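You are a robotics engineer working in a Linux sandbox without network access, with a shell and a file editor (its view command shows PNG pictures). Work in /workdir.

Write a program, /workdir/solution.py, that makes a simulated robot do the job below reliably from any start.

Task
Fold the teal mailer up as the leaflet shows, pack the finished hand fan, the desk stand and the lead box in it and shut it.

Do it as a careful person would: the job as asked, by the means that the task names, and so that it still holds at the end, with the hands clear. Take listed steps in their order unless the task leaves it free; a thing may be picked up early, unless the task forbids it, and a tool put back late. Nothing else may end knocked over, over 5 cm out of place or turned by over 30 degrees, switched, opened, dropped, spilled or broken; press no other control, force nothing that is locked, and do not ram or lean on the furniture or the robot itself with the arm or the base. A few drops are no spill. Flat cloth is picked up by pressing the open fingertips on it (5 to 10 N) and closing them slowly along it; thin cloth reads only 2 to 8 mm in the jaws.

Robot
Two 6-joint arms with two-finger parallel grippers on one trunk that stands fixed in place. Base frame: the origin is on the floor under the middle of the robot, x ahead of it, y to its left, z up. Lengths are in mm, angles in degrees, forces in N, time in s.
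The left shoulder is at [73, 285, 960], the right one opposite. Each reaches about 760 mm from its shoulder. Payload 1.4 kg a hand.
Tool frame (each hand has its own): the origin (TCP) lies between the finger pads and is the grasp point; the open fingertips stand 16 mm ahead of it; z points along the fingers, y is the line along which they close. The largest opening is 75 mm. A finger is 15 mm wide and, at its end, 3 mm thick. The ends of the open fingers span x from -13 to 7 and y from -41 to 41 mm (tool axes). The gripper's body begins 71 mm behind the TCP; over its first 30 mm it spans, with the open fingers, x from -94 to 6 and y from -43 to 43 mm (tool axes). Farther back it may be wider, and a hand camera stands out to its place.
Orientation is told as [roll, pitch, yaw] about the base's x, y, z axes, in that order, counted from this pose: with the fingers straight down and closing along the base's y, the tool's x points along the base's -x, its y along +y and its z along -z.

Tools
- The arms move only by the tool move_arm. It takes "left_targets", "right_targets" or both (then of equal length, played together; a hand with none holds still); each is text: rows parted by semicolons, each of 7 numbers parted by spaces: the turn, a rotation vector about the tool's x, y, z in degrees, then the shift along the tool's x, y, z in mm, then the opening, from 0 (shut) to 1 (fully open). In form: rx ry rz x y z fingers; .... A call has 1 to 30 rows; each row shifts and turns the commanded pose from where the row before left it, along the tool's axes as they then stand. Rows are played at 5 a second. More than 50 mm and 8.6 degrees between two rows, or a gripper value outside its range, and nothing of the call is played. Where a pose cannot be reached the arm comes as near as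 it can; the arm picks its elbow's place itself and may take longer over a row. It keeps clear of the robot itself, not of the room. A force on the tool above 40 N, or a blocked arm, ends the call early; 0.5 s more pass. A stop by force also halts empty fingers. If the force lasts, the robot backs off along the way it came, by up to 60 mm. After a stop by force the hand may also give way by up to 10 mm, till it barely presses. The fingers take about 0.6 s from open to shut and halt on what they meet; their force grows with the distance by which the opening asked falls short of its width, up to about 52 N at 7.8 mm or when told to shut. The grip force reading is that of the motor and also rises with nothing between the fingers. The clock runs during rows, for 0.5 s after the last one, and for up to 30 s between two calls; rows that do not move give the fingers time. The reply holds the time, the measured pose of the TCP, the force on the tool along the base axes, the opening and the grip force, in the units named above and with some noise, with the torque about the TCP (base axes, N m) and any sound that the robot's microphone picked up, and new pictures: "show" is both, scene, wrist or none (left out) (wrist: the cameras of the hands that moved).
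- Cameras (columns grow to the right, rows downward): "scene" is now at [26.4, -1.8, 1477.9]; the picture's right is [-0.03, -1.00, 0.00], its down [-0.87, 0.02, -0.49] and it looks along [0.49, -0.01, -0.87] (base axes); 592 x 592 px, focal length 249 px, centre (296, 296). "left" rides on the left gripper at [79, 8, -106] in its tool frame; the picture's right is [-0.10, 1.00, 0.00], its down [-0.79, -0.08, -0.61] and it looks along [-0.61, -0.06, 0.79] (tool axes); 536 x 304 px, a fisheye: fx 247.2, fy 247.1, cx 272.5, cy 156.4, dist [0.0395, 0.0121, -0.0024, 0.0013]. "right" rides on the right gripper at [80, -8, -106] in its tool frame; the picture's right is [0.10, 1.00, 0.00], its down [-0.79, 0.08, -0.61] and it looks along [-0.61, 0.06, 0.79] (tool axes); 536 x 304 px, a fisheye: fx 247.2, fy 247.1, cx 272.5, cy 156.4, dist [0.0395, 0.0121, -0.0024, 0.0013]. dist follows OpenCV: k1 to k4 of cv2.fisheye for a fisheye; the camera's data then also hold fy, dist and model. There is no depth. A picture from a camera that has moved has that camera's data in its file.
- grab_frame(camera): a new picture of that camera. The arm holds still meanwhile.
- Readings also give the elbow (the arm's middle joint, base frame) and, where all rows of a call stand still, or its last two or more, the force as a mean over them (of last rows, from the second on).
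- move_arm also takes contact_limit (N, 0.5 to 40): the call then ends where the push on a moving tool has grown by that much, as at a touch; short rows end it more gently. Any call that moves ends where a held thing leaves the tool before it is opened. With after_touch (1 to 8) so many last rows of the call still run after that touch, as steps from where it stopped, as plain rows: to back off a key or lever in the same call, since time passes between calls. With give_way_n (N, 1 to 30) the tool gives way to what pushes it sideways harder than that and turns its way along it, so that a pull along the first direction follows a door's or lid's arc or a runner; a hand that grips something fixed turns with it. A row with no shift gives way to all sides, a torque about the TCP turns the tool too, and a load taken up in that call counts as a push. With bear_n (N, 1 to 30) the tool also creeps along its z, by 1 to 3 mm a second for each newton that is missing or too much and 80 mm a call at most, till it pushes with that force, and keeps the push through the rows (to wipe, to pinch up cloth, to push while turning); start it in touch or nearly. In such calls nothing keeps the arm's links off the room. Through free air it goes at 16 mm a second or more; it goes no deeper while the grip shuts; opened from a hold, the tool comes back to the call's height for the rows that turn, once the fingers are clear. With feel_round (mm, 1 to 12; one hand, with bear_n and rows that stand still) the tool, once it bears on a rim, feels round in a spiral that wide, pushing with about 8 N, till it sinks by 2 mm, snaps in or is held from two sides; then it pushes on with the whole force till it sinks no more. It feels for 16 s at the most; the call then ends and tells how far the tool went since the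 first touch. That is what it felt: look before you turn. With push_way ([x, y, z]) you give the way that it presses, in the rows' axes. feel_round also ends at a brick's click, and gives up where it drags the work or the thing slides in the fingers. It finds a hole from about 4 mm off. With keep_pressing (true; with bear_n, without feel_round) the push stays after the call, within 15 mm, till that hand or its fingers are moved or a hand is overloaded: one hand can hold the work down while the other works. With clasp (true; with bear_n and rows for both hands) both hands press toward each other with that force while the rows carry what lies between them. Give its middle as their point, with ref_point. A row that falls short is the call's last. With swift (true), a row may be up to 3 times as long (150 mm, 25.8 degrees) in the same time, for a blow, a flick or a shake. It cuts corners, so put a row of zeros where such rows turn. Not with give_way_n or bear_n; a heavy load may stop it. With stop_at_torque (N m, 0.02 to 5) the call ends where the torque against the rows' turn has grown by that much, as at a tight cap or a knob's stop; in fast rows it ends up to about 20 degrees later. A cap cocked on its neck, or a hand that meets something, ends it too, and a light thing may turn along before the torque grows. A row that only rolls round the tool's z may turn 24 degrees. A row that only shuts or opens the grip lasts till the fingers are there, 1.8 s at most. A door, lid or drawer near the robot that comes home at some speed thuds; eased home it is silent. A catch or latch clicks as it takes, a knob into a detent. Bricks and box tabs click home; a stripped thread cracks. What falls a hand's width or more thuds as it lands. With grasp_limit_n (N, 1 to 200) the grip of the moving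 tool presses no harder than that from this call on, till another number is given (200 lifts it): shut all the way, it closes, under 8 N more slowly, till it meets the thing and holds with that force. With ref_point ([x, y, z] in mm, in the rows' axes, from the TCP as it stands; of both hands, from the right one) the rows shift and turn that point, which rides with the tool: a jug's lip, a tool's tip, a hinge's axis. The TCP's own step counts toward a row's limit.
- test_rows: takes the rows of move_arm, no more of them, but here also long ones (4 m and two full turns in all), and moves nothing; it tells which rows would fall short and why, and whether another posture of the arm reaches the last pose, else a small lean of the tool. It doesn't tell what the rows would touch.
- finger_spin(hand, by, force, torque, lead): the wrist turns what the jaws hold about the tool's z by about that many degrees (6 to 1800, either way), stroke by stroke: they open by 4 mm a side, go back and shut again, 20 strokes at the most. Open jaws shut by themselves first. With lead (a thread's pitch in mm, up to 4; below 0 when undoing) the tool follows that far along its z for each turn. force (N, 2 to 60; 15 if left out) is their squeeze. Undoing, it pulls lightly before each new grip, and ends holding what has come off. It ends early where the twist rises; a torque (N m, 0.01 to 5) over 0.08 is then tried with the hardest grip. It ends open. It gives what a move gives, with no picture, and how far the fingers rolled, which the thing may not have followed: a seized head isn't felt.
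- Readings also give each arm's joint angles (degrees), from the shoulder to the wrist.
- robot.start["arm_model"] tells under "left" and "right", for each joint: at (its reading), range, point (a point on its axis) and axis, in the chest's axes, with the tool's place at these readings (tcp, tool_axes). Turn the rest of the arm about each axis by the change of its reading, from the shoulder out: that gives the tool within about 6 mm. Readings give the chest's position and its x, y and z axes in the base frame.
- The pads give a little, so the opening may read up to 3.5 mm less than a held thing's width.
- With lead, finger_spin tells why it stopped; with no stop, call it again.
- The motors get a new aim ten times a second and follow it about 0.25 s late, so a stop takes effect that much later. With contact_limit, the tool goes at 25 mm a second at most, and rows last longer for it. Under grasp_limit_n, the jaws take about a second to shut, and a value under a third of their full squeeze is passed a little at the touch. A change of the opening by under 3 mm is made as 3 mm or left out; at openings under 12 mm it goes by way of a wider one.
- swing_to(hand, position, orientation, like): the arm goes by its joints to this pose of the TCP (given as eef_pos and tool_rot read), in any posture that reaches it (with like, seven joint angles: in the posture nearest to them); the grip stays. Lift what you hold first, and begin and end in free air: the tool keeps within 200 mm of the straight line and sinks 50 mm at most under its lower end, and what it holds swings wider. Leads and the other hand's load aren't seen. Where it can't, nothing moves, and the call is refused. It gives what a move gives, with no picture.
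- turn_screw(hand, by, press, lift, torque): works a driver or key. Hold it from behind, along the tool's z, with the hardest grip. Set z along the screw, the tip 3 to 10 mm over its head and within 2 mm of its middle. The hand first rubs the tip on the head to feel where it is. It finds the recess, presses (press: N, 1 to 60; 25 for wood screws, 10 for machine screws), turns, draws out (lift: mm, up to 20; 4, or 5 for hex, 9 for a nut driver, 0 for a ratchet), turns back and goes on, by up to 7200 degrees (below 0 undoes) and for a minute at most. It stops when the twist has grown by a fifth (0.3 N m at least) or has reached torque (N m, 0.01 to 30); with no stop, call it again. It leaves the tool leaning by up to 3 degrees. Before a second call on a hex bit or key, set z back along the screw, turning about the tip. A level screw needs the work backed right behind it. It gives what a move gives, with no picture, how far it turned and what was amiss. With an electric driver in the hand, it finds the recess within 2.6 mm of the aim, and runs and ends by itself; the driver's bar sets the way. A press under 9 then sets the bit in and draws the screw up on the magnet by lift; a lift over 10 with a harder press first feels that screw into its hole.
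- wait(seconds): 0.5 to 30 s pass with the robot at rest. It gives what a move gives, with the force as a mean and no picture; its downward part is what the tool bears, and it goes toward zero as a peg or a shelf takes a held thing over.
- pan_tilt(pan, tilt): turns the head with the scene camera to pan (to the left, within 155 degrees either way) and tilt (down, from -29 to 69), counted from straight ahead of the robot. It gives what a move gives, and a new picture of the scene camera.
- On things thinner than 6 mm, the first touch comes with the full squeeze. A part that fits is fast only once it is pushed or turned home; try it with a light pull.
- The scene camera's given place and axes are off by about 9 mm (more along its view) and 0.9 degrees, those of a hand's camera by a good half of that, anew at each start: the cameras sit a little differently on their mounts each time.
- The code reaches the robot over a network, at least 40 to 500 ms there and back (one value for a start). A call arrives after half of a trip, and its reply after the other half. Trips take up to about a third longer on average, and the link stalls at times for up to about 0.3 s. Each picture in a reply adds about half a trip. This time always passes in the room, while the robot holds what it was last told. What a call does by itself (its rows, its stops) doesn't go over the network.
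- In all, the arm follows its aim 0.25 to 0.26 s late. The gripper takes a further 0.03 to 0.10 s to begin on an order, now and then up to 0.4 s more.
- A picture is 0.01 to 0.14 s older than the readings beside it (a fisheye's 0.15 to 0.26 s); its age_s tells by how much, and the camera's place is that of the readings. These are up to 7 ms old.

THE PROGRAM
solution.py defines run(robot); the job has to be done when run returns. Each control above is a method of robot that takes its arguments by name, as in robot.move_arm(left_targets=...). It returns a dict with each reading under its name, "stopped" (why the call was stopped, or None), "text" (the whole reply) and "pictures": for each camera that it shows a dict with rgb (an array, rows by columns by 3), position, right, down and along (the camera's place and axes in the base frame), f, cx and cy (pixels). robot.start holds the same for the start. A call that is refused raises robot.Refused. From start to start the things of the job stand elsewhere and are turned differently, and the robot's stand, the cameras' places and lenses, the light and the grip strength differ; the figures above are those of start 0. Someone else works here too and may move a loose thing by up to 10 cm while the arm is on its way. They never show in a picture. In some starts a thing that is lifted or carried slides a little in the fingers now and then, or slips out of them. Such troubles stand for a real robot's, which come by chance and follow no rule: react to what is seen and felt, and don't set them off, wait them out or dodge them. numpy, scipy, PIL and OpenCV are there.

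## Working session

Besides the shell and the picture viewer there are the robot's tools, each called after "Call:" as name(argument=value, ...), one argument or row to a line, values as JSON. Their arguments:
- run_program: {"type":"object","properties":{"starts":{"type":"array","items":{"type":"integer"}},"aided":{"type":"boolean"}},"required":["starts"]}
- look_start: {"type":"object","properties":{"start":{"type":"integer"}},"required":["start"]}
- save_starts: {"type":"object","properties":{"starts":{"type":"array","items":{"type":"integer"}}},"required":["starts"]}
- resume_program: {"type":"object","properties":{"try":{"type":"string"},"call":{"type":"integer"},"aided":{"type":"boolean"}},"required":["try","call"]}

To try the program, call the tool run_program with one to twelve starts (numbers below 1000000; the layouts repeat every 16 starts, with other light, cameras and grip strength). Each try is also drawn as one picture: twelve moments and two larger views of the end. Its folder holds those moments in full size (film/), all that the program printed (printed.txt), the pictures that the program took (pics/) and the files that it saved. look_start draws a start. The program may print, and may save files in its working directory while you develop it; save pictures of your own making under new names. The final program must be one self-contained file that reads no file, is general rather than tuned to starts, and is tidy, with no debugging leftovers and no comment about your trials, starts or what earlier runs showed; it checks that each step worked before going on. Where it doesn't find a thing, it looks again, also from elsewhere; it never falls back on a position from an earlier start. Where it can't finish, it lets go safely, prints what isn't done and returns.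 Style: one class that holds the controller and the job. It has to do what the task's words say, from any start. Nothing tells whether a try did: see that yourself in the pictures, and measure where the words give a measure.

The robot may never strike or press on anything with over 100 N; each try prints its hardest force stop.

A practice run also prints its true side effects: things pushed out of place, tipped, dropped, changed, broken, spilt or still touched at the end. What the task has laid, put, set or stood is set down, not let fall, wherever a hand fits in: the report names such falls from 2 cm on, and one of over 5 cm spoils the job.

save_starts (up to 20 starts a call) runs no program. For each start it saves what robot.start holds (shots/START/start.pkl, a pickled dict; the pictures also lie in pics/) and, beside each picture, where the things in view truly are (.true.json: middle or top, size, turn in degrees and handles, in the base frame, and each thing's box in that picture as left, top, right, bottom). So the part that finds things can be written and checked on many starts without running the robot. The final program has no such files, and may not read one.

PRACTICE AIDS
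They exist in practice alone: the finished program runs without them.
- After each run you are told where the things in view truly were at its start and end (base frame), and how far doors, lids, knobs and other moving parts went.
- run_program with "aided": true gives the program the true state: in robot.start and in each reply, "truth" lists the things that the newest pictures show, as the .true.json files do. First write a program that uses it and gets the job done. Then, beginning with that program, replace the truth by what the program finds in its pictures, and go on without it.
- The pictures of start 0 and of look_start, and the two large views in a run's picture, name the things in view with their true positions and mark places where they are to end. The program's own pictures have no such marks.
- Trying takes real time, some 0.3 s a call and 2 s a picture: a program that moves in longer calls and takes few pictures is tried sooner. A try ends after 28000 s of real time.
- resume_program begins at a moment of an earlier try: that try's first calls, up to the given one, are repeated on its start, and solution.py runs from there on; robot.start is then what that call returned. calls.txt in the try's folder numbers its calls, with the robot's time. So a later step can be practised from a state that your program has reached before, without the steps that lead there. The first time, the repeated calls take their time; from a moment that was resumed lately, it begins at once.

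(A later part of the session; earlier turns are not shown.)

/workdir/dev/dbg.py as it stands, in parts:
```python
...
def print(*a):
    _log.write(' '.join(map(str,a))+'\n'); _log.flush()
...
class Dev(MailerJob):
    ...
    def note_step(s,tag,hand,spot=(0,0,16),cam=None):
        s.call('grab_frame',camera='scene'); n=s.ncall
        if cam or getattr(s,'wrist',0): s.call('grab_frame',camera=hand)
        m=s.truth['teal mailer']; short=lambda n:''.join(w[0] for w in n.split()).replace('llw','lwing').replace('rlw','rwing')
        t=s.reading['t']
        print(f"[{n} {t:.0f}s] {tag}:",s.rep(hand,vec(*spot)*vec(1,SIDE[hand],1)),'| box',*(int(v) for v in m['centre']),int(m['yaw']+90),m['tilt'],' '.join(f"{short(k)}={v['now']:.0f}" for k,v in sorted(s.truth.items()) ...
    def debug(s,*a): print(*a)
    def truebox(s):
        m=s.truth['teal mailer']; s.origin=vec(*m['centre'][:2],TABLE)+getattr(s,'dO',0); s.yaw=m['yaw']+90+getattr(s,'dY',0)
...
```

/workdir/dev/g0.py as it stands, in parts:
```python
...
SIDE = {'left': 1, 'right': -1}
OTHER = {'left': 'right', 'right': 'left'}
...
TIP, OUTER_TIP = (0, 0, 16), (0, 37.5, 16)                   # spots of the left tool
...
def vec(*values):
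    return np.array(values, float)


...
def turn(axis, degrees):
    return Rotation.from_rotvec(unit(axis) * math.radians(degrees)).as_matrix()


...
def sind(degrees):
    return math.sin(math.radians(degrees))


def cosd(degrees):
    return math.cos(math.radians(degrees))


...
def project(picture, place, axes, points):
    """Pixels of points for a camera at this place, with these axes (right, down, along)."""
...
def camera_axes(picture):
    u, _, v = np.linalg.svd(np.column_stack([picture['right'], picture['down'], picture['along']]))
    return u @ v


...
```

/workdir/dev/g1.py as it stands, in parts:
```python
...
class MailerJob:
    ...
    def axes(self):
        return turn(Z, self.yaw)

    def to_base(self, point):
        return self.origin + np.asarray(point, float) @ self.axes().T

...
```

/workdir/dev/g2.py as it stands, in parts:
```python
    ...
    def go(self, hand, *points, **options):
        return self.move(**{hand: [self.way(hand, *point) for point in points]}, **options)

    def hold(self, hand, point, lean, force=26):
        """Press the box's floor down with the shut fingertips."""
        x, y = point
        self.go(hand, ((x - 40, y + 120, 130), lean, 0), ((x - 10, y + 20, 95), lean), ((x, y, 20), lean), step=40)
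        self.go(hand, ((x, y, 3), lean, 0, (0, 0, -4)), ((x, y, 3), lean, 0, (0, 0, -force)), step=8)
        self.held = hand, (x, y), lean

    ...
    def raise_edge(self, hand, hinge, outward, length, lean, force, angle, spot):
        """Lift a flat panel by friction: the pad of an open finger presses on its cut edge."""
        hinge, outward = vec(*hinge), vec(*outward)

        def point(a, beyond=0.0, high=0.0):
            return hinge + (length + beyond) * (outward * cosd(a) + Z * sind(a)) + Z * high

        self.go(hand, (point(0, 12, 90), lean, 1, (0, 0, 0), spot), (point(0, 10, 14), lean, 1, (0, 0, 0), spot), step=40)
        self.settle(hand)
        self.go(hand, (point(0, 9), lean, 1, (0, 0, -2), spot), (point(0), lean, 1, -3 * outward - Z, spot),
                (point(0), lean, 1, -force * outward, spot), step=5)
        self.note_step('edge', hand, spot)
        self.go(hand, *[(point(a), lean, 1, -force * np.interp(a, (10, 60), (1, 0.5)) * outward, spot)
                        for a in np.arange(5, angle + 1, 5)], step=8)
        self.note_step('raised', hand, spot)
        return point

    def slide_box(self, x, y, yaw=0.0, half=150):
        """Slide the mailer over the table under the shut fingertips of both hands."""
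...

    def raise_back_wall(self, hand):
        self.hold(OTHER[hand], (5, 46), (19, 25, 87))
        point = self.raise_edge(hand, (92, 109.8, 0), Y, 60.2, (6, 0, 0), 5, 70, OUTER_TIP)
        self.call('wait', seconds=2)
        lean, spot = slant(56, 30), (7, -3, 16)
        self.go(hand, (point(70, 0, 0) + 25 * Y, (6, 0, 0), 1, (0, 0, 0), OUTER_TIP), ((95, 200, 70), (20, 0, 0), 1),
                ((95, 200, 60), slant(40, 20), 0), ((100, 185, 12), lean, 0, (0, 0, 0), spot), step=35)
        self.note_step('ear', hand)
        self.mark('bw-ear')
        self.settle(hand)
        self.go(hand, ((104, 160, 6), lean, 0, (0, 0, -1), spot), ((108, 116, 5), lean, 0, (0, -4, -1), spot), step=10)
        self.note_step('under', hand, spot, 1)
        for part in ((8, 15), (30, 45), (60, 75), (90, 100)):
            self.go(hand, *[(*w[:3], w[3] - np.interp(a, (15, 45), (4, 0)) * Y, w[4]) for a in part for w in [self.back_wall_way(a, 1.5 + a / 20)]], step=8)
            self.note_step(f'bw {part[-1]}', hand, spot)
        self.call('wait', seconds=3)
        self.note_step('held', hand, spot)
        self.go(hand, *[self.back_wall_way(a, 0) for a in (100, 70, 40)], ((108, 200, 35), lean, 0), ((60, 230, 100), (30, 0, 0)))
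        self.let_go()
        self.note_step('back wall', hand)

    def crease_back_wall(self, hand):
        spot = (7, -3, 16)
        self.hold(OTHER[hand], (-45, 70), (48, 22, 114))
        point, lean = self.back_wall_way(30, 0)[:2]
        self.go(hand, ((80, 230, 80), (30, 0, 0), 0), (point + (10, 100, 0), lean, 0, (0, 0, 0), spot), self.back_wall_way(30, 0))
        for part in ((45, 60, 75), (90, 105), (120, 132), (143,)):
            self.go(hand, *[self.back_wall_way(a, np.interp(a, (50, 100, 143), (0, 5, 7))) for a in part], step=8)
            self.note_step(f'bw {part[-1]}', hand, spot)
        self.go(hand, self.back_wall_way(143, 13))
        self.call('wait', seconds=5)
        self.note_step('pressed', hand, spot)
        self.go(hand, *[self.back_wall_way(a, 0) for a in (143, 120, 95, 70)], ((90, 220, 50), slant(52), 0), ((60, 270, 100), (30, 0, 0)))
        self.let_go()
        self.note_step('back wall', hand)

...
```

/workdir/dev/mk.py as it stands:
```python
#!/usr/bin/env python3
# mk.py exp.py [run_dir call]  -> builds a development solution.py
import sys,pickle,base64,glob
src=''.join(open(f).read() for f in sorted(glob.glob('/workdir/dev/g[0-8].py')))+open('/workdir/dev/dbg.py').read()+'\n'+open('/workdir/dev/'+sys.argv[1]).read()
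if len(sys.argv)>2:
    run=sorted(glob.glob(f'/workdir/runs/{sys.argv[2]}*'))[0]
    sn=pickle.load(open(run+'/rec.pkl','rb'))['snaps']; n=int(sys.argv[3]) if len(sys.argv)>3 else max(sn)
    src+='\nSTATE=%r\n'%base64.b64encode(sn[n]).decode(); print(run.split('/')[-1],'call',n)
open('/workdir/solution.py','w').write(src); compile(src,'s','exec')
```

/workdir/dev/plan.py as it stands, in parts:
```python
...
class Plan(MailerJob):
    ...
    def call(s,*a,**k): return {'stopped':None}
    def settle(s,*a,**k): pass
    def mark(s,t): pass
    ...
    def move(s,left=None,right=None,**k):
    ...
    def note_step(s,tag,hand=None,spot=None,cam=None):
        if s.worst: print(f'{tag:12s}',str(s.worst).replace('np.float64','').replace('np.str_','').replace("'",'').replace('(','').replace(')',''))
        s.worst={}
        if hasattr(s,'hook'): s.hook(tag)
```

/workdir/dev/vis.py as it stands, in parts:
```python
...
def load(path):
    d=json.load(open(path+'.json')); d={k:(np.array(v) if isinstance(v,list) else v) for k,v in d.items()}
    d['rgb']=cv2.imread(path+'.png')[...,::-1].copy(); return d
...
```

View /workdir/view/a.png

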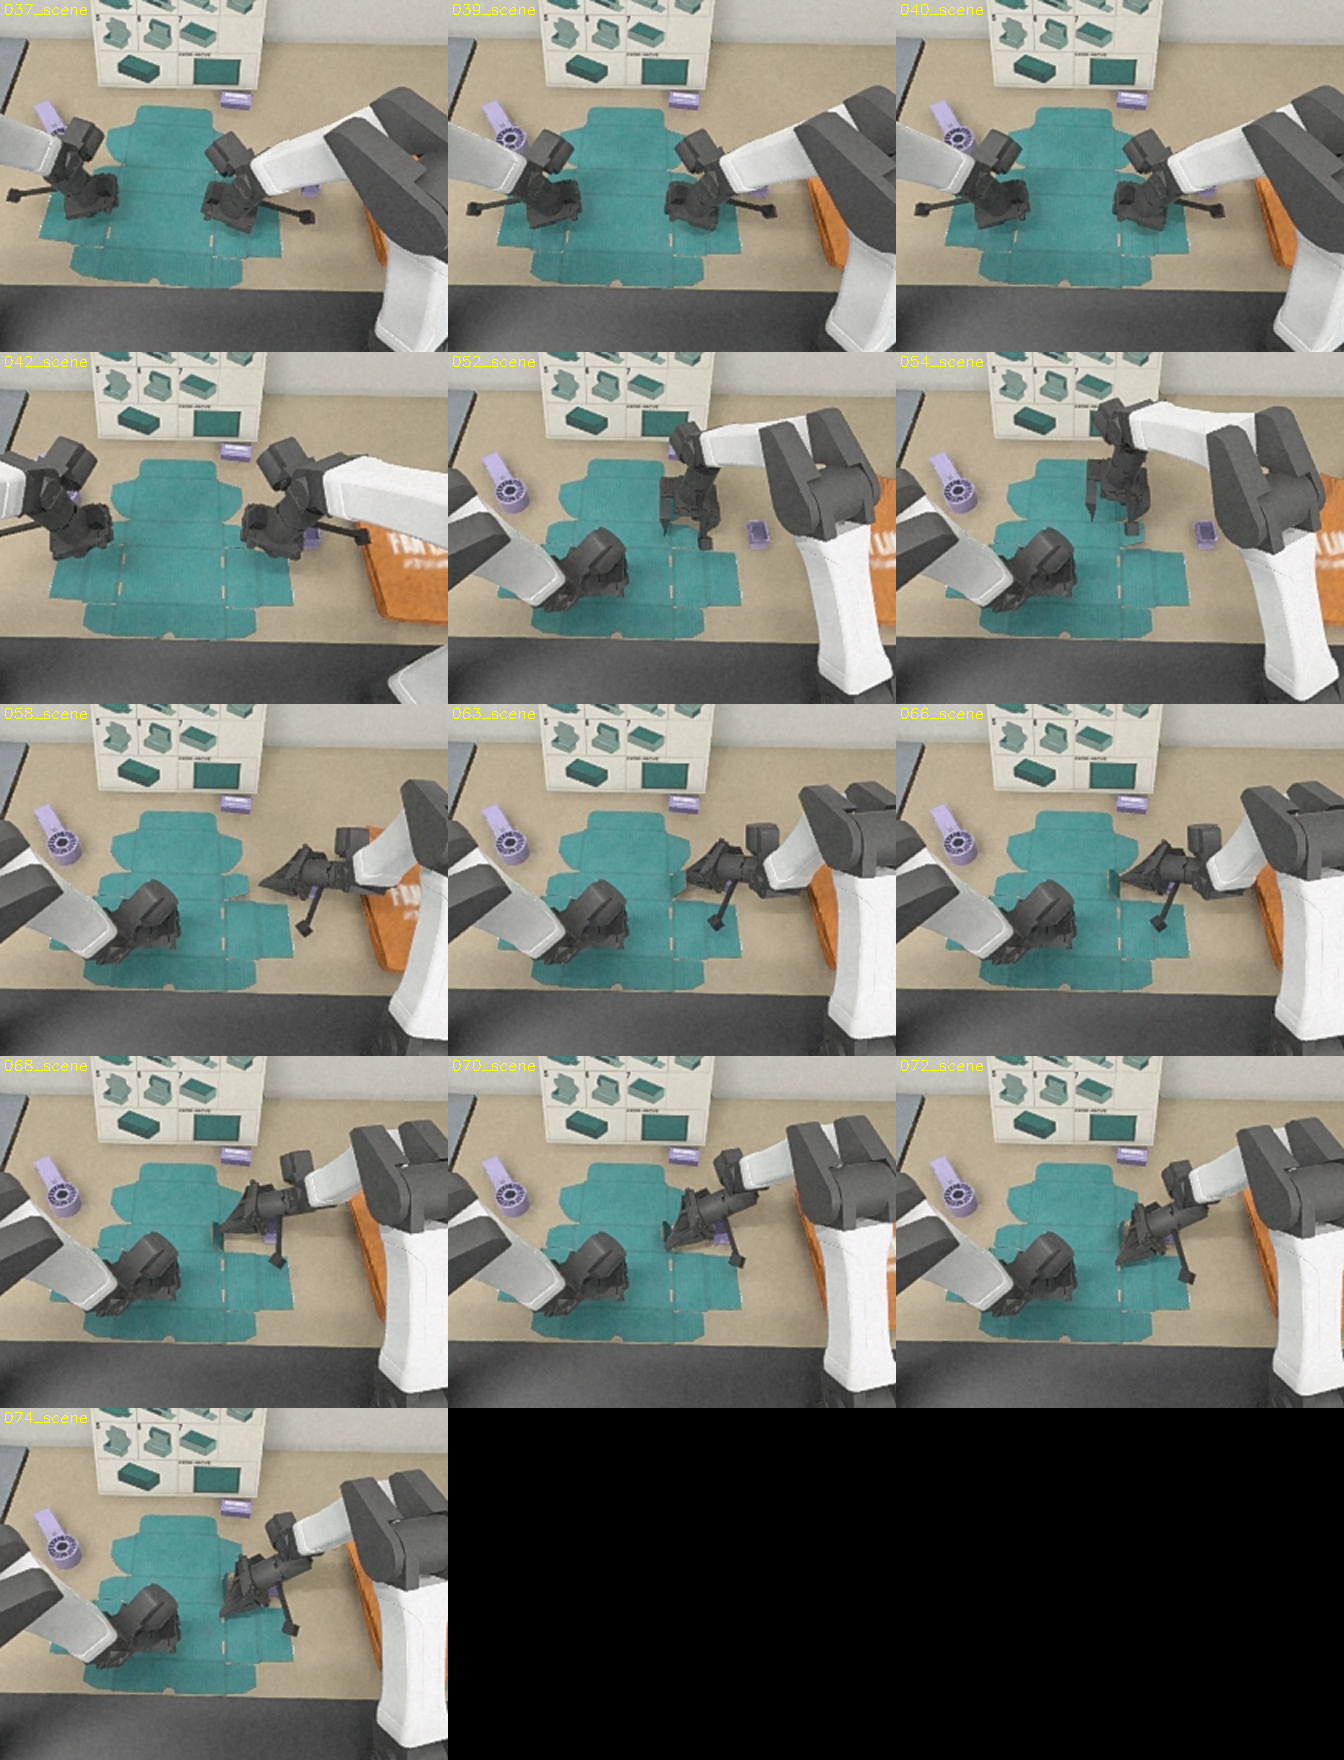

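```bash
cd /workdir && python3 - <<'E'
import pickle,numpy as np
L=pickle.load(open('dev/layouts.pkl','rb'))
for k,v in sorted(L.items()):
    a=np.radians(v['yaw']); R=np.array([[np.cos(a),-np.sin(a)],[np.sin(a),np.cos(a)]])
    print(k,v['o'],v['yaw'],' | '.join(f"{n.split()[-1]} {np.round(c[:2]).astype(int)} y{int(y)} box{np.round((np.array(c[:2])-v['o'])@R).astype(int)}" for n,(c,s,y) in v['items'].items()))
E
```

```text
0 [ 402. -107.] 2.0 fan [641 224] y95 box[250 322] | stand [ 478 -407] y-51 box[  65 -302] | box [ 575 -397] y175 box[ 163 -296]
1 [417.  -3.] 25.0 fan [507 414] y165 box[258 340] | stand [ 375 -258] y-84 box[-146 -213] | box [ 651 -118] y3 box[ 163 -203]
2 [329.  -9.] 21.0 fan [342 334] y-59 box[135 316] | stand [ 599 -308] y-109 box[ 145 -376] | box [ 393 -351] y-92 box[ -63 -342]
3 [350.  96.] -28.0 fan [426 397] y-12 box[-74 301] | stand [ 368 -256] y163 box[ 181 -302] | box [ 623 -174] y146 box[ 368 -110]
4 [324.  43.] -4.0 fan [546 307] y34 box[203 279] | stand [ 421 -282] y1 box[ 119 -317] | box [ 651 -131] y-96 box[ 338 -151]
5 [382.  16.] 6.0 fan [464 368] y22 box[118 342] | stand [ 654 -219] y-115 box[ 246 -262] | box [ 561 -212] y-129 box[ 154 -245]
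6 [269. -25.] 0.0 fan [524 239] y-140 box[255 264] | stand [ 234 -331] y-5 box[ -35 -306] | box [ 334 -342] y40 box[  65 -317]
7 [418.  53.] -19.0 fan [584 278] y148 box[ 84 267] | stand [ 567 -212] y3 box[ 227 -202] | box [ 363 -275] y17 box[  55 -328]
8 [316.  75.] -14.0 fan [578 304] y-161 box[199 286] | stand [ 557 -233] y45 box[ 308 -241] | box [ 379 -192] y150 box[ 126 -244]
9 [369.  54.] 23.0 fan [542 347] y111 box[274 202] | stand [ 287 -256] y124 box[-197 -253] | box [ 595 -168] y179 box[ 121 -293]
10 [395. 107.] -10.0 fan [456 464] y-155 box[ -2 362] | stand [ 418 -201] y-65 box[  76 -299] | box [ 625 -131] y55 box[ 268 -194]
11 [356. -35.] 20.0 fan [655 382] y68 box[424 290] | stand [ 266 -300] y-37 box[-175 -218] | box [ 560 -206] y32 box[ 133 -230]
12 [390. -35.] 30.0 fan [712 297] y38 box[445 127] | stand [ 319 -350] y114 box[-219 -237] | box [ 567 -337] y-130 box[   2 -350]
13 [353. 143.] 11.0 fan [528 488] y8 box[238 305] | stand [ 396 -185] y-11 box[ -20 -330] | box [ 501 -160] y47 box[  87 -326]
14 [298. -44.] 28.0 fan [479 287] y12 box[315 207] | stand [ 414 -341] y155 box[ -37 -317] | box [ 528 -286] y22 box[  89 -322]
15 [362. -72.] 0.0 fan [521 265] y-39 box[159 337] | stand [ 258 -361] y-4 box[-104 -289] | box [ 552 -306] y95 box[ 190 -234]
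```

```bash
cd /workdir && python3 - <<'E'
exec(open('dev/sim.py').read())
L=pickle.load(open('dev/layouts.pkl','rb'))
ims=[]
for name in ('finished hand fan','desk stand','lead box'):
    c=[]
    for f in glob.glob('runs/0*/pics/*_left.png')+glob.glob('runs/0*/pics/*_right.png'):
        run=f.split('/')[1]
        if run[:3] not in('009','013','007','008'): continue
        st=int(run.split('start')[1])%16
        if int(f.split('/')[-1][:3])>30: continue
        d=json.load(open(f[:-4]+'.json')); 
        if 'dist' not in d: continue
        pos=vec(*L[st]['items'][name][0]); A=camera_axes(d); uv=project(d,vec(*d['position']),A,pos)
        dist=np.linalg.norm(pos-d['position'])
        if 60<uv[0]<476 and 40<uv[1]<264 and (pos-d['position'])@A[:,2]>0: c.append((dist,f,uv))
    c.sort(key=lambda t:t[0]); row=[]
    for dist,f,uv in c[:5]:
        im=cv2.imread(f); r=(130 if 'fan' in name else 70)*247/dist; M=np.array([[130/r,0,130-uv[0]*130/r],[0,130/r,130-uv[1]*130/r]])
        row.append(cv2.rotate(cv2.warpAffine(im,M,(260,260),flags=cv2.INTER_CUBIC),cv2.ROTATE_180))
    while len(row)<5: row.append(np.zeros((260,260,3),np.uint8))
    ims.append(np.hstack(row))
cv2.imwrite('view/a.png',np.vstack(ims))
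E
```

```text
(no output)
```

View /workdir/view/a.png

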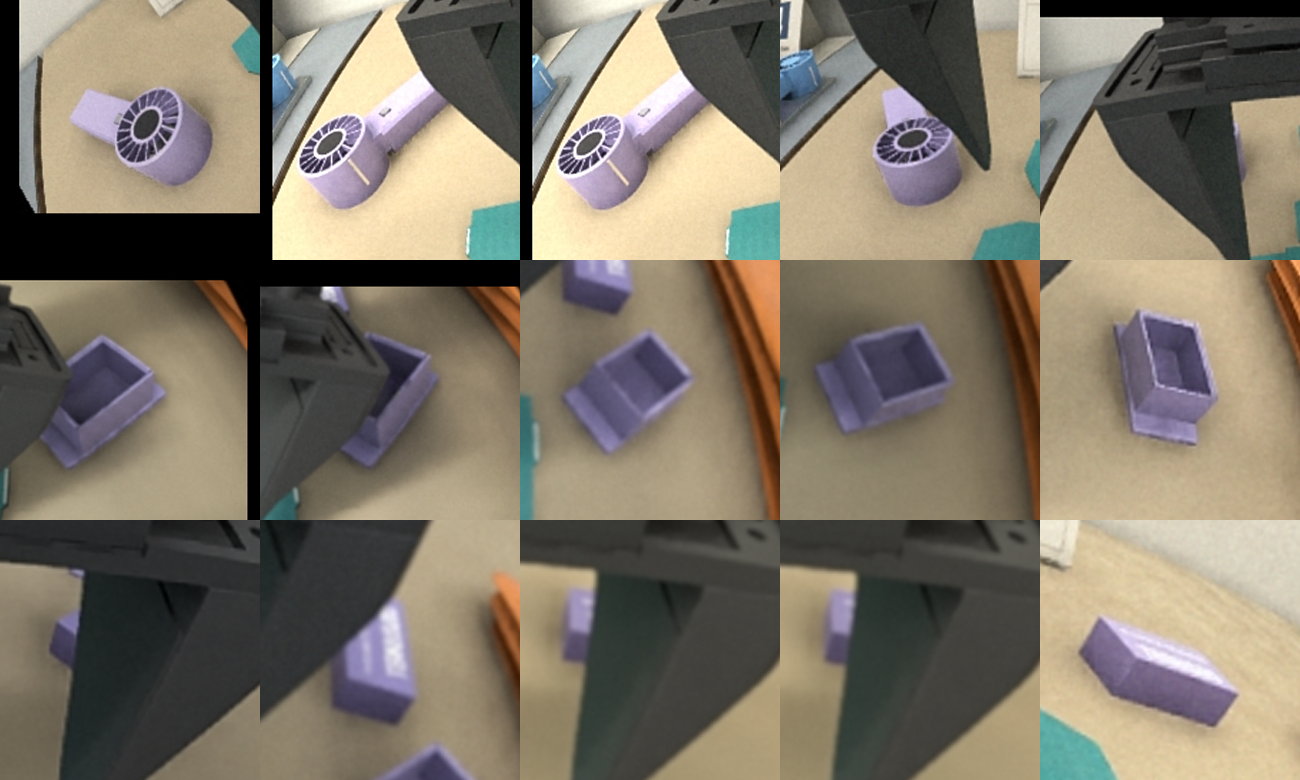

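```bash
cd /workdir && grep -E "MARK|calib|tie" runs/009_start0/log.txt; python3 - <<'E'
s=open('dev/g2.py').read()
a=s.index('    def raise_back_wall'); b=s.index('    def crease_back_wall')
s=s[:a]+'''    def raise_back_wall(self, hand):
        self.hold(OTHER[hand], (5, 46), (19, 25, 87))
        point = self.raise_edge(hand, (96, 109.8, 0), Y, 60.2, (6, 15, 0), 5, 60, OUTER_TIP)
        self.call('wait', seconds=2)
        self.go(hand, (point(60, 0, 0) + 25 * Y, (6, 15, 0), 1, (0, 0, 0), OUTER_TIP), step=35)
        self.note_step('ear', hand)
        self.mark('bw-ear')
        self.pinch_ear(hand)

    def pinch_ear(self, hand):
        ear, side = 58, SIDE[hand]
        grip = vec(104, 109.8 + 38 * cosd(ear), 1.5 + 38 * sind(ear))
        lean = (90 - ear, 0, 0)
        self.go(hand, ((104, 185, 25), lean, 1, (0, 0, 0), OUTER_TIP), ((104, 172, 8), lean, 1, (0, 0, 0), OUTER_TIP), step=20)
        self.settle(hand)
        self.note_step('beside', hand, OUTER_TIP, 1)
        self.go(hand, (grip + (0, 12, 0), lean, 0.6, (0, 0, 0), (0, 0, 4)), (grip, lean, 0.3, (0, 0, 0), (0, 0, 4)),
                (grip, lean, 0, (0, 0, 0), (0, 0, 4)), (grip, lean, 0, (0, 0, 0), (0, 0, 4)), step=6)
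        self.note_step('pinch', hand, TIP, 1)
        p, R = self.goal[hand]
        hinge, axis = self.to_base((64, 0, 1.5)), self.axes() @ -Y
        for part in ((10, 20), (30, 40), (50, 60)):
            self.move(**{hand: [(hinge + turn(axis, a) @ (p - hinge), turn(axis, min(a, 50)) @ R, 0,
                                 self.axes() @ vec(-sind(a), 0, cosd(a)) * (1 + a / 15)) for a in part]}, step=8)
            self.note_step(f'bw {part[-1]}', hand)
        self.call('wait', seconds=3)
        self.note_step('held', hand, TIP, 1)
        p, R = self.goal[hand]
        self.move(**{hand: [(p, R, 0.6, np.zeros(3)), (p, R), (p - 70 * R[:, 2], R)]})
        self.note_step('let go', hand)

'''+s[b:]
s=s.replace('force=26','force=17')
open('dev/g2.py','w').write(s)
E
cat > dev/e12.py <<'E'
def exp(s):
    s.slide_box(385,-40); s.note_step('slide','left'); s.truebox(); s.mark('slid')
    s.raise_back_wall('left'); s.truebox(); s.mark('bw1')
E
cat > dev/t.py <<'E'
exec(open('/workdir/dev/plan.py').read())
s=Plan((385,-40,0)); 
s.skip=('base','bw','lbe','rbe','lid','tf','llw','rlw');s.raise_back_wall('left')
E
timeout 550 python3 dev/t.py
```

```text
calibrated 10 0.96 2.5 [ 409.4 -110.7  740. ] 0.6404217751948802 {'left': array([ 1. , -1.9,  2.5, -5. ,  0.6, -1.1,  0. ,  0. , -0.1,  0.9,  1.5,  0. ,  3.7,  5.3, -1.5,  0.4,  0.3, -0.2]), 'right': array([-0.6, -1.1, -0.3, -0.6,  1.2,  2.3,  0. ,  0.2,  0.1,  1.3,  0.5,  0. ,  3.3, -0.4,  0.2,  0.3, -0. ,  0.1])}
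tie [ 7.4 -3.7  0. ] -1.3595782248051194
== MARK cal call 23 t 38.6
== MARK a call 35 t 59.1
== MARK end call 48 t 80.4
edge         {arms: 87, f-root, f-root, slack: 20, l, -123, 440, 193, deck: 97, f+, r, box: 21.1, f+, low, l, 95, 132, 3, low: 43, r}
raised       {arms: 68, f-root, plate, slack: 48, l, 95, 102, 56, deck: 172, cam, l, box: 22.7, f+, low, l, 95, 132, 9, low: 50, l}
ear          {arms: 84, f-root, plate, slack: 50, l, 95, 127, 56, deck: 173, cam, l, box: 52.7, f+, low, l, 95, 127, 56, low: 97, l}
beside       {arms: 120, -, f+, slack: 40, l, 104, 153, 44, deck: 211, cam, l, box: 31.7, f+, low, l, 104, 140, 27, low: 34, l}
pinch        {arms: 120, -, f+, slack: 44, l, 104, 135, 23, deck: 211, cam, l, box: 32.3, f+, low, l, 104, 135, 23, low: 38, l}
bw 20        {arms: 120, -, f+, slack: 60, l, 99, 123, 30, deck: 169, cam, l, box: 36.7, f+, low, l, 99, 123, 30, low: 62, l}
bw 40        {arms: 111, plate, f-root, slack: 49, l, 80, 123, 44, deck: 139, cam, l, box: 36.8, f+, low, l, 87, 123, 40, low: 51, l}
bw 60        {arms: 107, plate, f-root, slack: 37, l, 63, 123, 45, deck: 115, l4, l, box: 27.5, cam, liw, l, 63, 123, 45, low: 30, l}
let go       {arms: 98, f-, f-root, slack: 24, l, 18, 160, 83, deck: 75, cam, l, box: 27.5, cam, liw, l, 63, 123, 45, low: 30, l}
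```

```bash
cd /workdir && python3 dev/mk.py e12.py 009_start0 23
```

```text
009_start0 call 23
```

Call:
resume_program(
  try="009_start0",
  call=23,
  aided=true,
)

```text
start 0: the program ran to its end; ended at 47 s after 6 calls; force stops 0; side effects: fan box right side is still touched; fan box left side is still touched; picture: runs/016_start0/film.png
truly, at the start (base frame, mm): teal mailer middle [402.0, -107.0, 741.0], turned -88.0 degrees; finished hand fan middle [641.0, 224.0, 762.0], turned 95.0 degrees; teal mailer inside top [406.0, -107.0, 743.0], turned -88.0 degrees; desk stand middle [478.0, -407.0, 753.0], turned -51.0 degrees; lead box middle [575.0, -397.0, 751.0], turned 175.0 degrees; teal mailer left front ear middle [303.0, 29.0, 741.0], turned to -0.0 degrees (shut 90.0, open 0.0); teal mailer front wall middle [306.0, -109.0, 741.0], turned to 0.0 degrees (shut 90.0, open 0.0); teal mailer left outer wall middle [398.0, 39.0, 741.0], turned to 0.0 degrees (shut 90.0, open 0.0); teal mailer left wall top middle [397.0, 75.0, 741.0], turned to 0.0 degrees (shut 90.0, open 0.0); teal mailer left inner wall middle [396.0, 110.0, 741.0], turned to 0.0 degrees (shut 90.0, open 0.0); teal mailer left back ear middle [493.0, 35.0, 741.0], turned to 0.0 degrees (shut 90.0, open 0.0); folded orange t-shirt middle [510.0, -624.0, 769.0], turned -89.0 degrees; teal mailer right front ear middle [311.0, -248.0, 741.0], turned to -0.0 degrees (shut 90.0, open 0.0); folded orange t-shirt middle [516.0, -632.0, 749.0], turned -91.0 degrees; teal mailer back wall middle [499.0, -104.0, 741.0], turned to -0.0 degrees (shut 90.0, open 0.0); teal mailer right outer wall middle [406.0, -253.0, 741.0], turned to 0.0 degrees (shut 90.0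, open 0.0)
truly, at the end (base frame, mm): teal mailer middle [402.0, -107.0, 741.0], turned -88.0 degrees; finished hand fan middle [641.0, 224.0, 762.0], turned 95.0 degrees; teal mailer inside top [406.0, -107.0, 743.0], turned -88.0 degrees; desk stand middle [478.0, -407.0, 753.0], turned -51.0 degrees; lead box middle [575.0, -397.0, 751.0], turned 175.0 degrees; teal mailer left outer wall middle [398.0, 39.0, 741.0], turned to -0.0 degrees (shut 90.0, open 0.0); teal mailer right outer wall middle [406.0, -253.0, 741.0], turned to -0.0 degrees (shut 90.0, open 0.0); teal mailer right wall top middle [407.0, -288.0, 741.0], turned to 0.5 degrees (shut 90.0, open 0.0); teal mailer left wall top middle [397.0, 75.0, 741.0], turned to 0.6 degrees (shut 90.0, open 0.0); teal mailer right inner wall middle [408.0, -324.0, 742.0], turned to -0.0 degrees (shut 90.0, open 0.0); teal mailer left inner wall middle [396.0, 110.0, 742.0], turned to -0.0 degrees (shut 90.0, open 0.0); teal mailer right front ear middle [311.0, -248.0, 742.0], turned to 0.0 degrees (shut 90.0, open 0.0); teal mailer left back ear middle [493.0, 35.0, 741.0], turned to 0.0 degrees (shut 90.0, open 0.0); teal mailer left front ear middle [303.0, 29.0, 741.0], turned to 0.0 degrees (shut 90.0, open 0.0); teal mailer right back ear middle [501.0, -243.0, 742.0], turned to 0.0 degrees (shut 90.0, open 0.0); teal mailer front wall middle [306.0, -109.0, 741.0], turned to 0.0 degrees (shut 90.0, open 0.0)
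truly, parts that move: teal mailer left front ear turns from 90 (shut) to 0 (open) degrees: -0 at the start, -0 to -0 on the way, 0 at the end; teal mailer front wall turns from 90 (shut) to 0 (open) degrees: 0 at the start, 0 to 0 on the way, 0 at the end; teal mailer left outer wall turns from 90 (shut) to 0 (open) degrees: 0 at the start, 0 to 0 on the way, -0 at the end; teal mailer left wall top turns from 90 (shut) to 0 (open) degrees: 0 at the start, 0 to 0.6 on the way, 0.6 at the end; teal mailer left inner wall turns from 90 (shut) to 0 (open) degrees: 0 at the start, 0 to 0 on the way, -0 at the end; teal mailer left back ear turns from 90 (shut) to 0 (open) degrees: 0 at the start, 0 to 0 on the way, 0 at the end; teal mailer right front ear turns from 90 (shut) to 0 (open) degrees: -0 at the start, -0 to -0 on the way, 0 at the end; teal mailer back wall turns from 90 (shut) to 0 (open) degrees: -0 at the start, -0 to -0 on the way, -0 at the end
```

```bash
cd /workdir && cat runs/016*/log.txt | cut -c1-220
```

```text
ll last):
    try: exp(s)
    s.slide_box(385,-40); s.note_step('slide','left'); s.truebox(); s.mark('slid')
    self.note_step('slide down', 'left')
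    print(f"[{n} {t:.0f}s] {tag}:",s.rep(hand,vec(*spot)*vec(1,SIDE[hand],1)),'| box',*(int(v) for v in m['centre']),int(m['yaw']+90),m['tilt'],' '.join(f"{short(k)}={v['now']:.0f}" for k,v in sorted(s.truth.items()) if 
    print(f"[{n} {t:.0f}s] {tag}:",s.rep(hand,vec(*spot)*vec(1,SIDE[hand],1)),'| box',*(int(v) for v in m['centre']),int(m['yaw']+90),m['tilt'],' '.join(f"{short(k)}={v['now']:.0f}" for k,v in sorted(s.truth.items()) if 
KeyError: 'n'

== MARK end call 29 t 47.0
```

```bash
cd /workdir && sed -i "s/v\['n'\]>=n/v.get('n',0)>=n/" dev/dbg.py && python3 dev/mk.py e12.py 009_start0 23
```

```text
009_start0 call 23
```

Call:
resume_program(
  try="009_start0",
  call=23,
  aided=true,
)

```text
start 0: the program ran to its end; ended at 93 s after 43 calls; force stops 0; side effects: fan box is still touched; picture: runs/017_start0/film.png
truly, at the start (base frame, mm): teal mailer middle [402.0, -107.0, 741.0], turned -88.0 degrees; finished hand fan middle [641.0, 224.0, 762.0], turned 95.0 degrees; teal mailer inside top [406.0, -107.0, 743.0], turned -88.0 degrees; desk stand middle [478.0, -407.0, 753.0], turned -51.0 degrees; lead box middle [575.0, -397.0, 751.0], turned 175.0 degrees; teal mailer left front ear middle [303.0, 29.0, 741.0], turned to -0.0 degrees (shut 90.0, open 0.0); teal mailer front wall middle [306.0, -109.0, 741.0], turned to 0.0 degrees (shut 90.0, open 0.0); teal mailer left outer wall middle [398.0, 39.0, 741.0], turned to 0.0 degrees (shut 90.0, open 0.0); teal mailer left wall top middle [397.0, 75.0, 741.0], turned to 0.0 degrees (shut 90.0, open 0.0); teal mailer left inner wall middle [396.0, 110.0, 741.0], turned to 0.0 degrees (shut 90.0, open 0.0); teal mailer left back ear middle [493.0, 35.0, 741.0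], turned to 0.0 degrees (shut 90.0, open 0.0); folded orange t-shirt middle [510.0, -624.0, 769.0], turned -89.0 degrees; teal mailer right front ear middle [311.0, -248.0, 741.0], turned to -0.0 degrees (shut 90.0, open 0.0); folded orange t-shirt middle [516.0, -632.0, 749.0], turned -91.0 degrees; teal mailer back wall middle [499.0, -104.0, 741.0], turned to -0.0 degrees (shut 90.0, open 0.0); teal mailer right outer wall middle [406.0, -253.0, 741.0], turned to 0.0 degrees (shut 90.0, open 0.0)
truly, at the end (base frame, mm): teal mailer middle [392.0, -56.0, 741.0], turned -89.0 degrees; finished hand fan middle [641.0, 224.0, 762.0], turned 95.0 degrees; teal mailer inside top [396.0, -56.0, 743.0], turned -89.0 degrees; desk stand middle [478.0, -407.0, 753.0], turned -51.0 degrees; lead box middle [575.0, -397.0, 751.0], turned 175.0 degrees; teal mailer left outer wall middle [388.0, 90.0, 742.0], turned to 0.1 degrees (shut 90.0, open 0.0); teal mailer left wall top middle [387.0, 125.0, 742.0], turned to 0.6 degrees (shut 90.0, open 0.0); teal mailer right outer wall middle [395.0, -202.0, 742.0], turned to 0.1 degrees (shut 90.0, open 0.0); teal mailer front wall middle [296.0, -59.0, 742.0], turned to 0.0 degrees (shut 90.0, open 0.0); teal mailer left inner wall middle [386.0, 161.0, 742.0], turned to -0.0 degrees (shut 90.0, open 0.0); teal mailer back wall middle [488.0, -54.0, 741.0], turned to 0.0 degrees (shut 90.0, open 0.0); teal mailer left back ear middle [484.0, 85.0, 742.0], turned to 0.0 degrees (shut 90.0, open 0.0); teal mailer right front ear middle [300.0, -197.0, 742.0], turned to 0.0 degrees (shut 90.0, open 0.0); teal mailer right wall top middle [396.0, -238.0, 742.0], turned to 0.4 degrees (shut 90.0, open 0.0); teal mailer right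 back ear middle [490.0, -193.0, 742.0], turned to 0.0 degrees (shut 90.0, open 0.0); teal mailer left front ear middle [293.0, 80.0, 742.0], turned to 0.0 degrees (shut 90.0, open 0.0)
truly, parts that move: teal mailer left front ear turns from 90 (shut) to 0 (open) degrees: -0 at the start, -0 to -0 on the way, 0 at the end; teal mailer front wall turns from 90 (shut) to 0 (open) degrees: 0 at the start, 0 to 0 on the way, 0 at the end; teal mailer left outer wall turns from 90 (shut) to 0 (open) degrees: 0 at the start, 0 to 0.1 on the way, 0.1 at the end; teal mailer left wall top turns from 90 (shut) to 0 (open) degrees: 0 at the start, 0 to 0.6 on the way, 0.6 at the end; teal mailer left inner wall turns from 90 (shut) to 0 (open) degrees: 0 at the start, 0 to 0 on the way, -0 at the end; teal mailer left back ear turns from 90 (shut) to 0 (open) degrees: 0 at the start, 0 to 0 on the way, 0 at the end; teal mailer right front ear turns from 90 (shut) to 0 (open) degrees: -0 at the start, -0 to -0 on the way, 0 at the end; teal mailer back wall turns from 90 (shut) to 0 (open) degrees: -0 at the start, -0 to -0 on the way, 0 at the end
```

```bash
cd /workdir && cat runs/017*/log.txt | cut -c1-220
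```

```text
[29 47s] slide down: l [ -1.4 151.3   6.1] e=[-1.4  1.3  3.1] r=0.7 F=[-0.1  0.6  8.3] o=0.0 | box 402 -107 741 2 0 
[31 50s] slid: l [  8.9 138.2   5.4] e=[  8.9 -11.8   2.4] r=2.9 F=[ 2.  -3.2  6. ] o=0.0 | box 391 -58 741 1 0 
[32 50s] slid: r [   9.3 -157.3    6.7] e=[ 9.3 -7.3  3.7] r=3.0 F=[ 3.6 -2.6  1.5] o=0.0 | box 391 -58 741 1 0 
[34 53s] slide: l [  2.5 175.2 112.7] e=[ 2.5 -4.8  2.7] r=1.2 F=[ 0.3 -0.1 -1.3] o=0.0 | box 391 -57 742 1 0 
== MARK slid call 34 t 52.9
[42 66s] edge: l [ 94.9 168.4   4.7] e=[-1.1 -1.6  4.7] r=0.3 F=[-3.5  6.3  0.3] o=75.0 | box 391 -57 741 1 0 
[44 70s] raised: l [ 98.8 123.5  58.8] e=[  2.8 -16.4   6.6] r=3.3 F=[-3.1  1.8 -0.4] o=74.6 | box 391 -57 741 1 0 
[47 73s] ear: l [ 93.6 123.6  53.2] e=[-1.9 -4.  -2.8] r=1.4 F=[ 2.9 -0.5 -1.1] o=74.6 | box 391 -56 741 1 0 
== MARK bw-ear call 47 t 73.3
[51 77s] beside: l [102.4 171.7   8.4] e=[-1.6 -0.3  0.4] r=0.7 F=[-5.   0.7  0.1] o=74.6 | box 391 -56 741 1 0 
[54 80s] pinch: l [109.5 121.3  24.8] e=[ 5.5 -2.3  1.3] r=1.3 F=[-4.2  0.7  1.1] o=0.0 | box 392 -56 741 1 0 
[57 82s] bw 20: l [ 86.4 119.2  36.8] e=[-7.6 -4.4  0.9] r=3.1 F=[2.1 0.2 0.2] o=0.0 | box 392 -56 741 1 0 
[59 84s] bw 40: l [ 67.7 116.2  40.2] e=[-12.7  -7.4  -3.9] r=4.2 F=[ 2.4 -0.8 -2.6] o=0.0 | box 392 -56 741 1 0 
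[61 86s] bw 60: l [ 48.4 114.2  37. ] e=[-15.2  -9.4  -8.2] r=4.4 F=[ 2.5 -0.7 -1.7] o=0.0 | box 392 -56 741 1 0 
[63 90s] held: l [ 48.4 113.8  37.6] e=[-15.1  -9.8  -7.6] r=4.3 F=[ 1.7 -1.3 -1.3] o=0.0 | box 392 -56 741 1 0 
[66 92s] let go: l [ 21.7 156.8  84.6] e=[ 3.6 -3.9  1.3] r=0.5 F=[ 0.5 -0.5 -0.7] o=44.5 | box 392 -56 741 1 0 
== MARK bw1 call 66 t 92.2
== MARK end call 66 t 92.2
```

```bash
cd /workdir && python3 - <<'E'
s=open('dev/g2.py').read()
a=s.index('        self.go(hand, (point(0, 9)'); b=s.index('        return point\n')
s=s[:a]+'''        self.go(hand, (point(0, 7), lean, 1, (0, 0, -5), spot), (point(0), lean, 1, -force * outward - 5 * Z, spot),
                (point(0), lean, 1, -(force + 2) * outward - 3 * Z, spot), step=5)
        self.note_step('edge', hand, spot, 1)
        for part in np.array_split(np.arange(5, angle + 1, 5), 3):
            self.go(hand, *[(point(a), lean, 1, -force * (outward * cosd(a) + Z * sind(a)) + a / 50 * (Z * cosd(a) - outward * sind(a)), spot)
                        for a in part], step=8)
            self.note_step(f'raised {part[-1]}', hand, spot)
'''+s[b:]
s=s.replace("60.2, (6, 15, 0), 5, 60","60.2, (6, 5, 0), 7, 60").replace("(6, 15, 0), 1","(6, 5, 0), 1")
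open('dev/g2.py','w').write(s)
E
cat > dev/e12.py <<'E'
def exp(s):
    s.raise_back_wall('left'); s.truebox(); s.mark('bw1')
E
python3 dev/t.py | head -3; python3 dev/mk.py e12.py 017 34
```

```text
edge         {arms: 96, f-root, f-root, slack: 20, l, -123, 440, 193, deck: 97, f+, r, box: 22.8, f+, low, l, 95, 132, 3, low: 40, l}
raised 20    {arms: 92, f-root, f-root, slack: 38, l, 95, 129, 24, deck: 191, cam, l, box: 23.6, f+, low, l, 95, 132, 9, low: 45, l}
raised 40    {arms: 87, f-root, plate, slack: 34, l, 95, 118, 42, deck: 192, cam, l, box: 31.9, f+, low, l, 95, 127, 29, low: 65, l}
017_start0 call 34
```

Call:
resume_program(
  try="017_start0",
  call=34,
  aided=true,
)

```text
start 0: the program ran to its end; ended at 66 s after 7 calls; force stops 1, the hardest at 40 N; side effects: fan box is still touched; picture: runs/018_start0/film.png
truly, at the start (base frame, mm): teal mailer middle [402.0, -107.0, 741.0], turned -88.0 degrees; finished hand fan middle [641.0, 224.0, 762.0], turned 95.0 degrees; teal mailer inside top [406.0, -107.0, 743.0], turned -88.0 degrees; desk stand middle [478.0, -407.0, 753.0], turned -51.0 degrees; lead box middle [575.0, -397.0, 751.0], turned 175.0 degrees; teal mailer left front ear middle [303.0, 29.0, 741.0], turned to -0.0 degrees (shut 90.0, open 0.0); teal mailer front wall middle [306.0, -109.0, 741.0], turned to 0.0 degrees (shut 90.0, open 0.0); teal mailer left outer wall middle [398.0, 39.0, 741.0], turned to 0.0 degrees (shut 90.0, open 0.0); teal mailer left wall top middle [397.0, 75.0, 741.0], turned to 0.0 degrees (shut 90.0, open 0.0); teal mailer left inner wall middle [396.0, 110.0, 741.0], turned to 0.0 degrees (shut 90.0, open 0.0); teal mailer left back ear middle [493.0, 35.0, 741.0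], turned to 0.0 degrees (shut 90.0, open 0.0); folded orange t-shirt middle [510.0, -624.0, 769.0], turned -89.0 degrees; teal mailer right front ear middle [311.0, -248.0, 741.0], turned to -0.0 degrees (shut 90.0, open 0.0); folded orange t-shirt middle [516.0, -632.0, 749.0], turned -91.0 degrees; teal mailer back wall middle [499.0, -104.0, 741.0], turned to -0.0 degrees (shut 90.0, open 0.0); teal mailer right outer wall middle [406.0, -253.0, 741.0], turned to 0.0 degrees (shut 90.0, open 0.0)
truly, at the end (base frame, mm): teal mailer middle [391.0, -56.0, 741.0], turned -89.0 degrees; finished hand fan middle [641.0, 224.0, 762.0], turned 95.0 degrees; teal mailer inside top [395.0, -56.0, 743.0], turned -89.0 degrees; desk stand middle [478.0, -407.0, 753.0], turned -51.0 degrees; lead box middle [575.0, -397.0, 751.0], turned 175.0 degrees; teal mailer left back ear middle [483.0, 84.0, 742.0], turned to 0.0 degrees (shut 90.0, open 0.0); teal mailer right outer wall middle [395.0, -202.0, 742.0], turned to 0.2 degrees (shut 90.0, open 0.0); teal mailer left outer wall middle [388.0, 90.0, 742.0], turned to 0.2 degrees (shut 90.0, open 0.0); teal mailer left lid wing middle [581.0, 74.0, 742.0], turned to 0.0 degrees (shut 90.0, open 0.0); teal mailer front wall middle [295.0, -59.0, 742.0], turned to 0.0 degrees (shut 90.0, open 0.0); teal mailer left wall top middle [387.0, 125.0, 742.0], turned to 0.6 degrees (shut 90.0, open 0.0); teal mailer back wall middle [488.0, -54.0, 742.0], turned to 0.0 degrees (shut 90.0, open 0.0); teal mailer left inner wall middle [386.0, 161.0, 742.0], turned to -0.0 degrees (shut 90.0, open 0.0); teal mailer right front ear middle [300.0, -197.0, 742.0], turned to 0.0 degrees (shut 90.0, open 0.0); teal mailer right wall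 top middle [396.0, -238.0, 742.0], turned to 0.4 degrees (shut 90.0, open 0.0); teal mailer right back ear middle [490.0, -193.0, 742.0], turned to 0.0 degrees (shut 90.0, open 0.0)
truly, parts that move: teal mailer left front ear turns from 90 (shut) to 0 (open) degrees: -0 at the start, -0 to -0 on the way, 0 at the end; teal mailer front wall turns from 90 (shut) to 0 (open) degrees: 0 at the start, 0 to 0 on the way, 0 at the end; teal mailer left outer wall turns from 90 (shut) to 0 (open) degrees: 0 at the start, 0 to 0.2 on the way, 0.2 at the end; teal mailer left wall top turns from 90 (shut) to 0 (open) degrees: 0 at the start, 0 to 0.6 on the way, 0.6 at the end; teal mailer left inner wall turns from 90 (shut) to 0 (open) degrees: 0 at the start, 0 to 0 on the way, -0 at the end; teal mailer left back ear turns from 90 (shut) to 0 (open) degrees: 0 at the start, 0 to 0 on the way, 0 at the end; teal mailer right front ear turns from 90 (shut) to 0 (open) degrees: -0 at the start, -0 to -0 on the way, 0 at the end; teal mailer back wall turns from 90 (shut) to 0 (open) degrees: -0 at the start, -0 to -0 on the way, 0 at the end
```

```bash
cd /workdir && cat runs/018*/log.txt | cut -c1-220
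```

```text
  # 41 move_arm TEXT stopped in row 4 (left hand): the force on the tool passed its limit at 40 N (the readings are from after the stop); the commanded pose is now the measured one ['stopped in row 4 (left hand): the for
60.2, (6, 5, 0), 7, 60, OUTER_TIP)
    self.go(hand, (point(0, 7), lean, 1, (0, 0, -5), spot), (point(0), lean, 1, -force * outward - 5 * Z, spot),
            (point(0), lean, 1, -(force + 2) * outward - 3 * Z, spot), step=5)
    return self.move(**{hand: [self.way(hand, *point) for point in points]}, **options)
    reply = self.play(aims, **options, **({'show': show} if show and last else {}))
    reply = self.call('move_arm', **{h + '_targets': '; '.join(texts[h][first:first + 30]) for h in aims},
                      **options)
    if (r.get('stopped') and 'force' in r['stopped'] or 'out of reach' in r['text']) and not getattr(s,'tough',0): raise RuntimeError('stop')
RuntimeError: stop

== MARK end call 41 t 65.9
```

```bash
cd /workdir && python3 - <<'E'
exec(open('dev/sim.py').read())
for run,n in (('018_start0',41),('015_start4',64)):
  R=pickle.load(open(f'runs/{run}/rec.pkl','rb'))['rec']
  for r in R[-2:]:
    print(r['n'],{k:(v[:420] if isinstance(v,str) else v) for k,v in r['args'].items()}); print({k:v for k,v in r['r'].items() if k in('left_eef_pos','left_wrist_force','left_moment','left_joint angles')})
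E
tail -4 runs/018_start0/calls.txt | cut -c1-600; cat runs/018_start0/printed.txt | head
```

```text
39 {'left_targets': '-1.054 2.238 0.684 8.427 6.988 -2.977 1.000'}
{'left_eef_pos': [486.6, 91.9, 768.5], 'left_wrist_force': [1.5, -2.4, -1.2], 'left_moment': [-0.02, -0.02, 0.04], 'left_joint angles': [22.3, 63.7, 0.0, 55.6, 57.3, 85.9, 24.7]}
40 {'left_targets': '0.155 -0.349 0.475 -3.181 -1.527 -6.455 1.000'}
{'left_eef_pos': [483.3, 94.3, 769.2], 'left_wrist_force': [1.0, -0.4, -1.5], 'left_moment': [-0.04, -0.01, 0.01], 'left_joint angles': [22.2, 63.9, 0.0, 55.3, 58.5, 85.8, 24.4]}
62 {'seconds': 3}
{'left_eef_pos': [321.0, 84.7, 746.2], 'left_wrist_force': [-7.0, 3.0, 34.0], 'left_moment': [-0.05, -0.19, 0.01], 'left_joint angles': [48.3, 27.2, 0.0, 140.2, -15.2, 97.3, -44.4]}
63 {'camera': 'scene'}
{}
38 62.5 s move_arm
39 63.4 s move_arm
40 64.5 s move_arm
41 65.9 s move_arm
```

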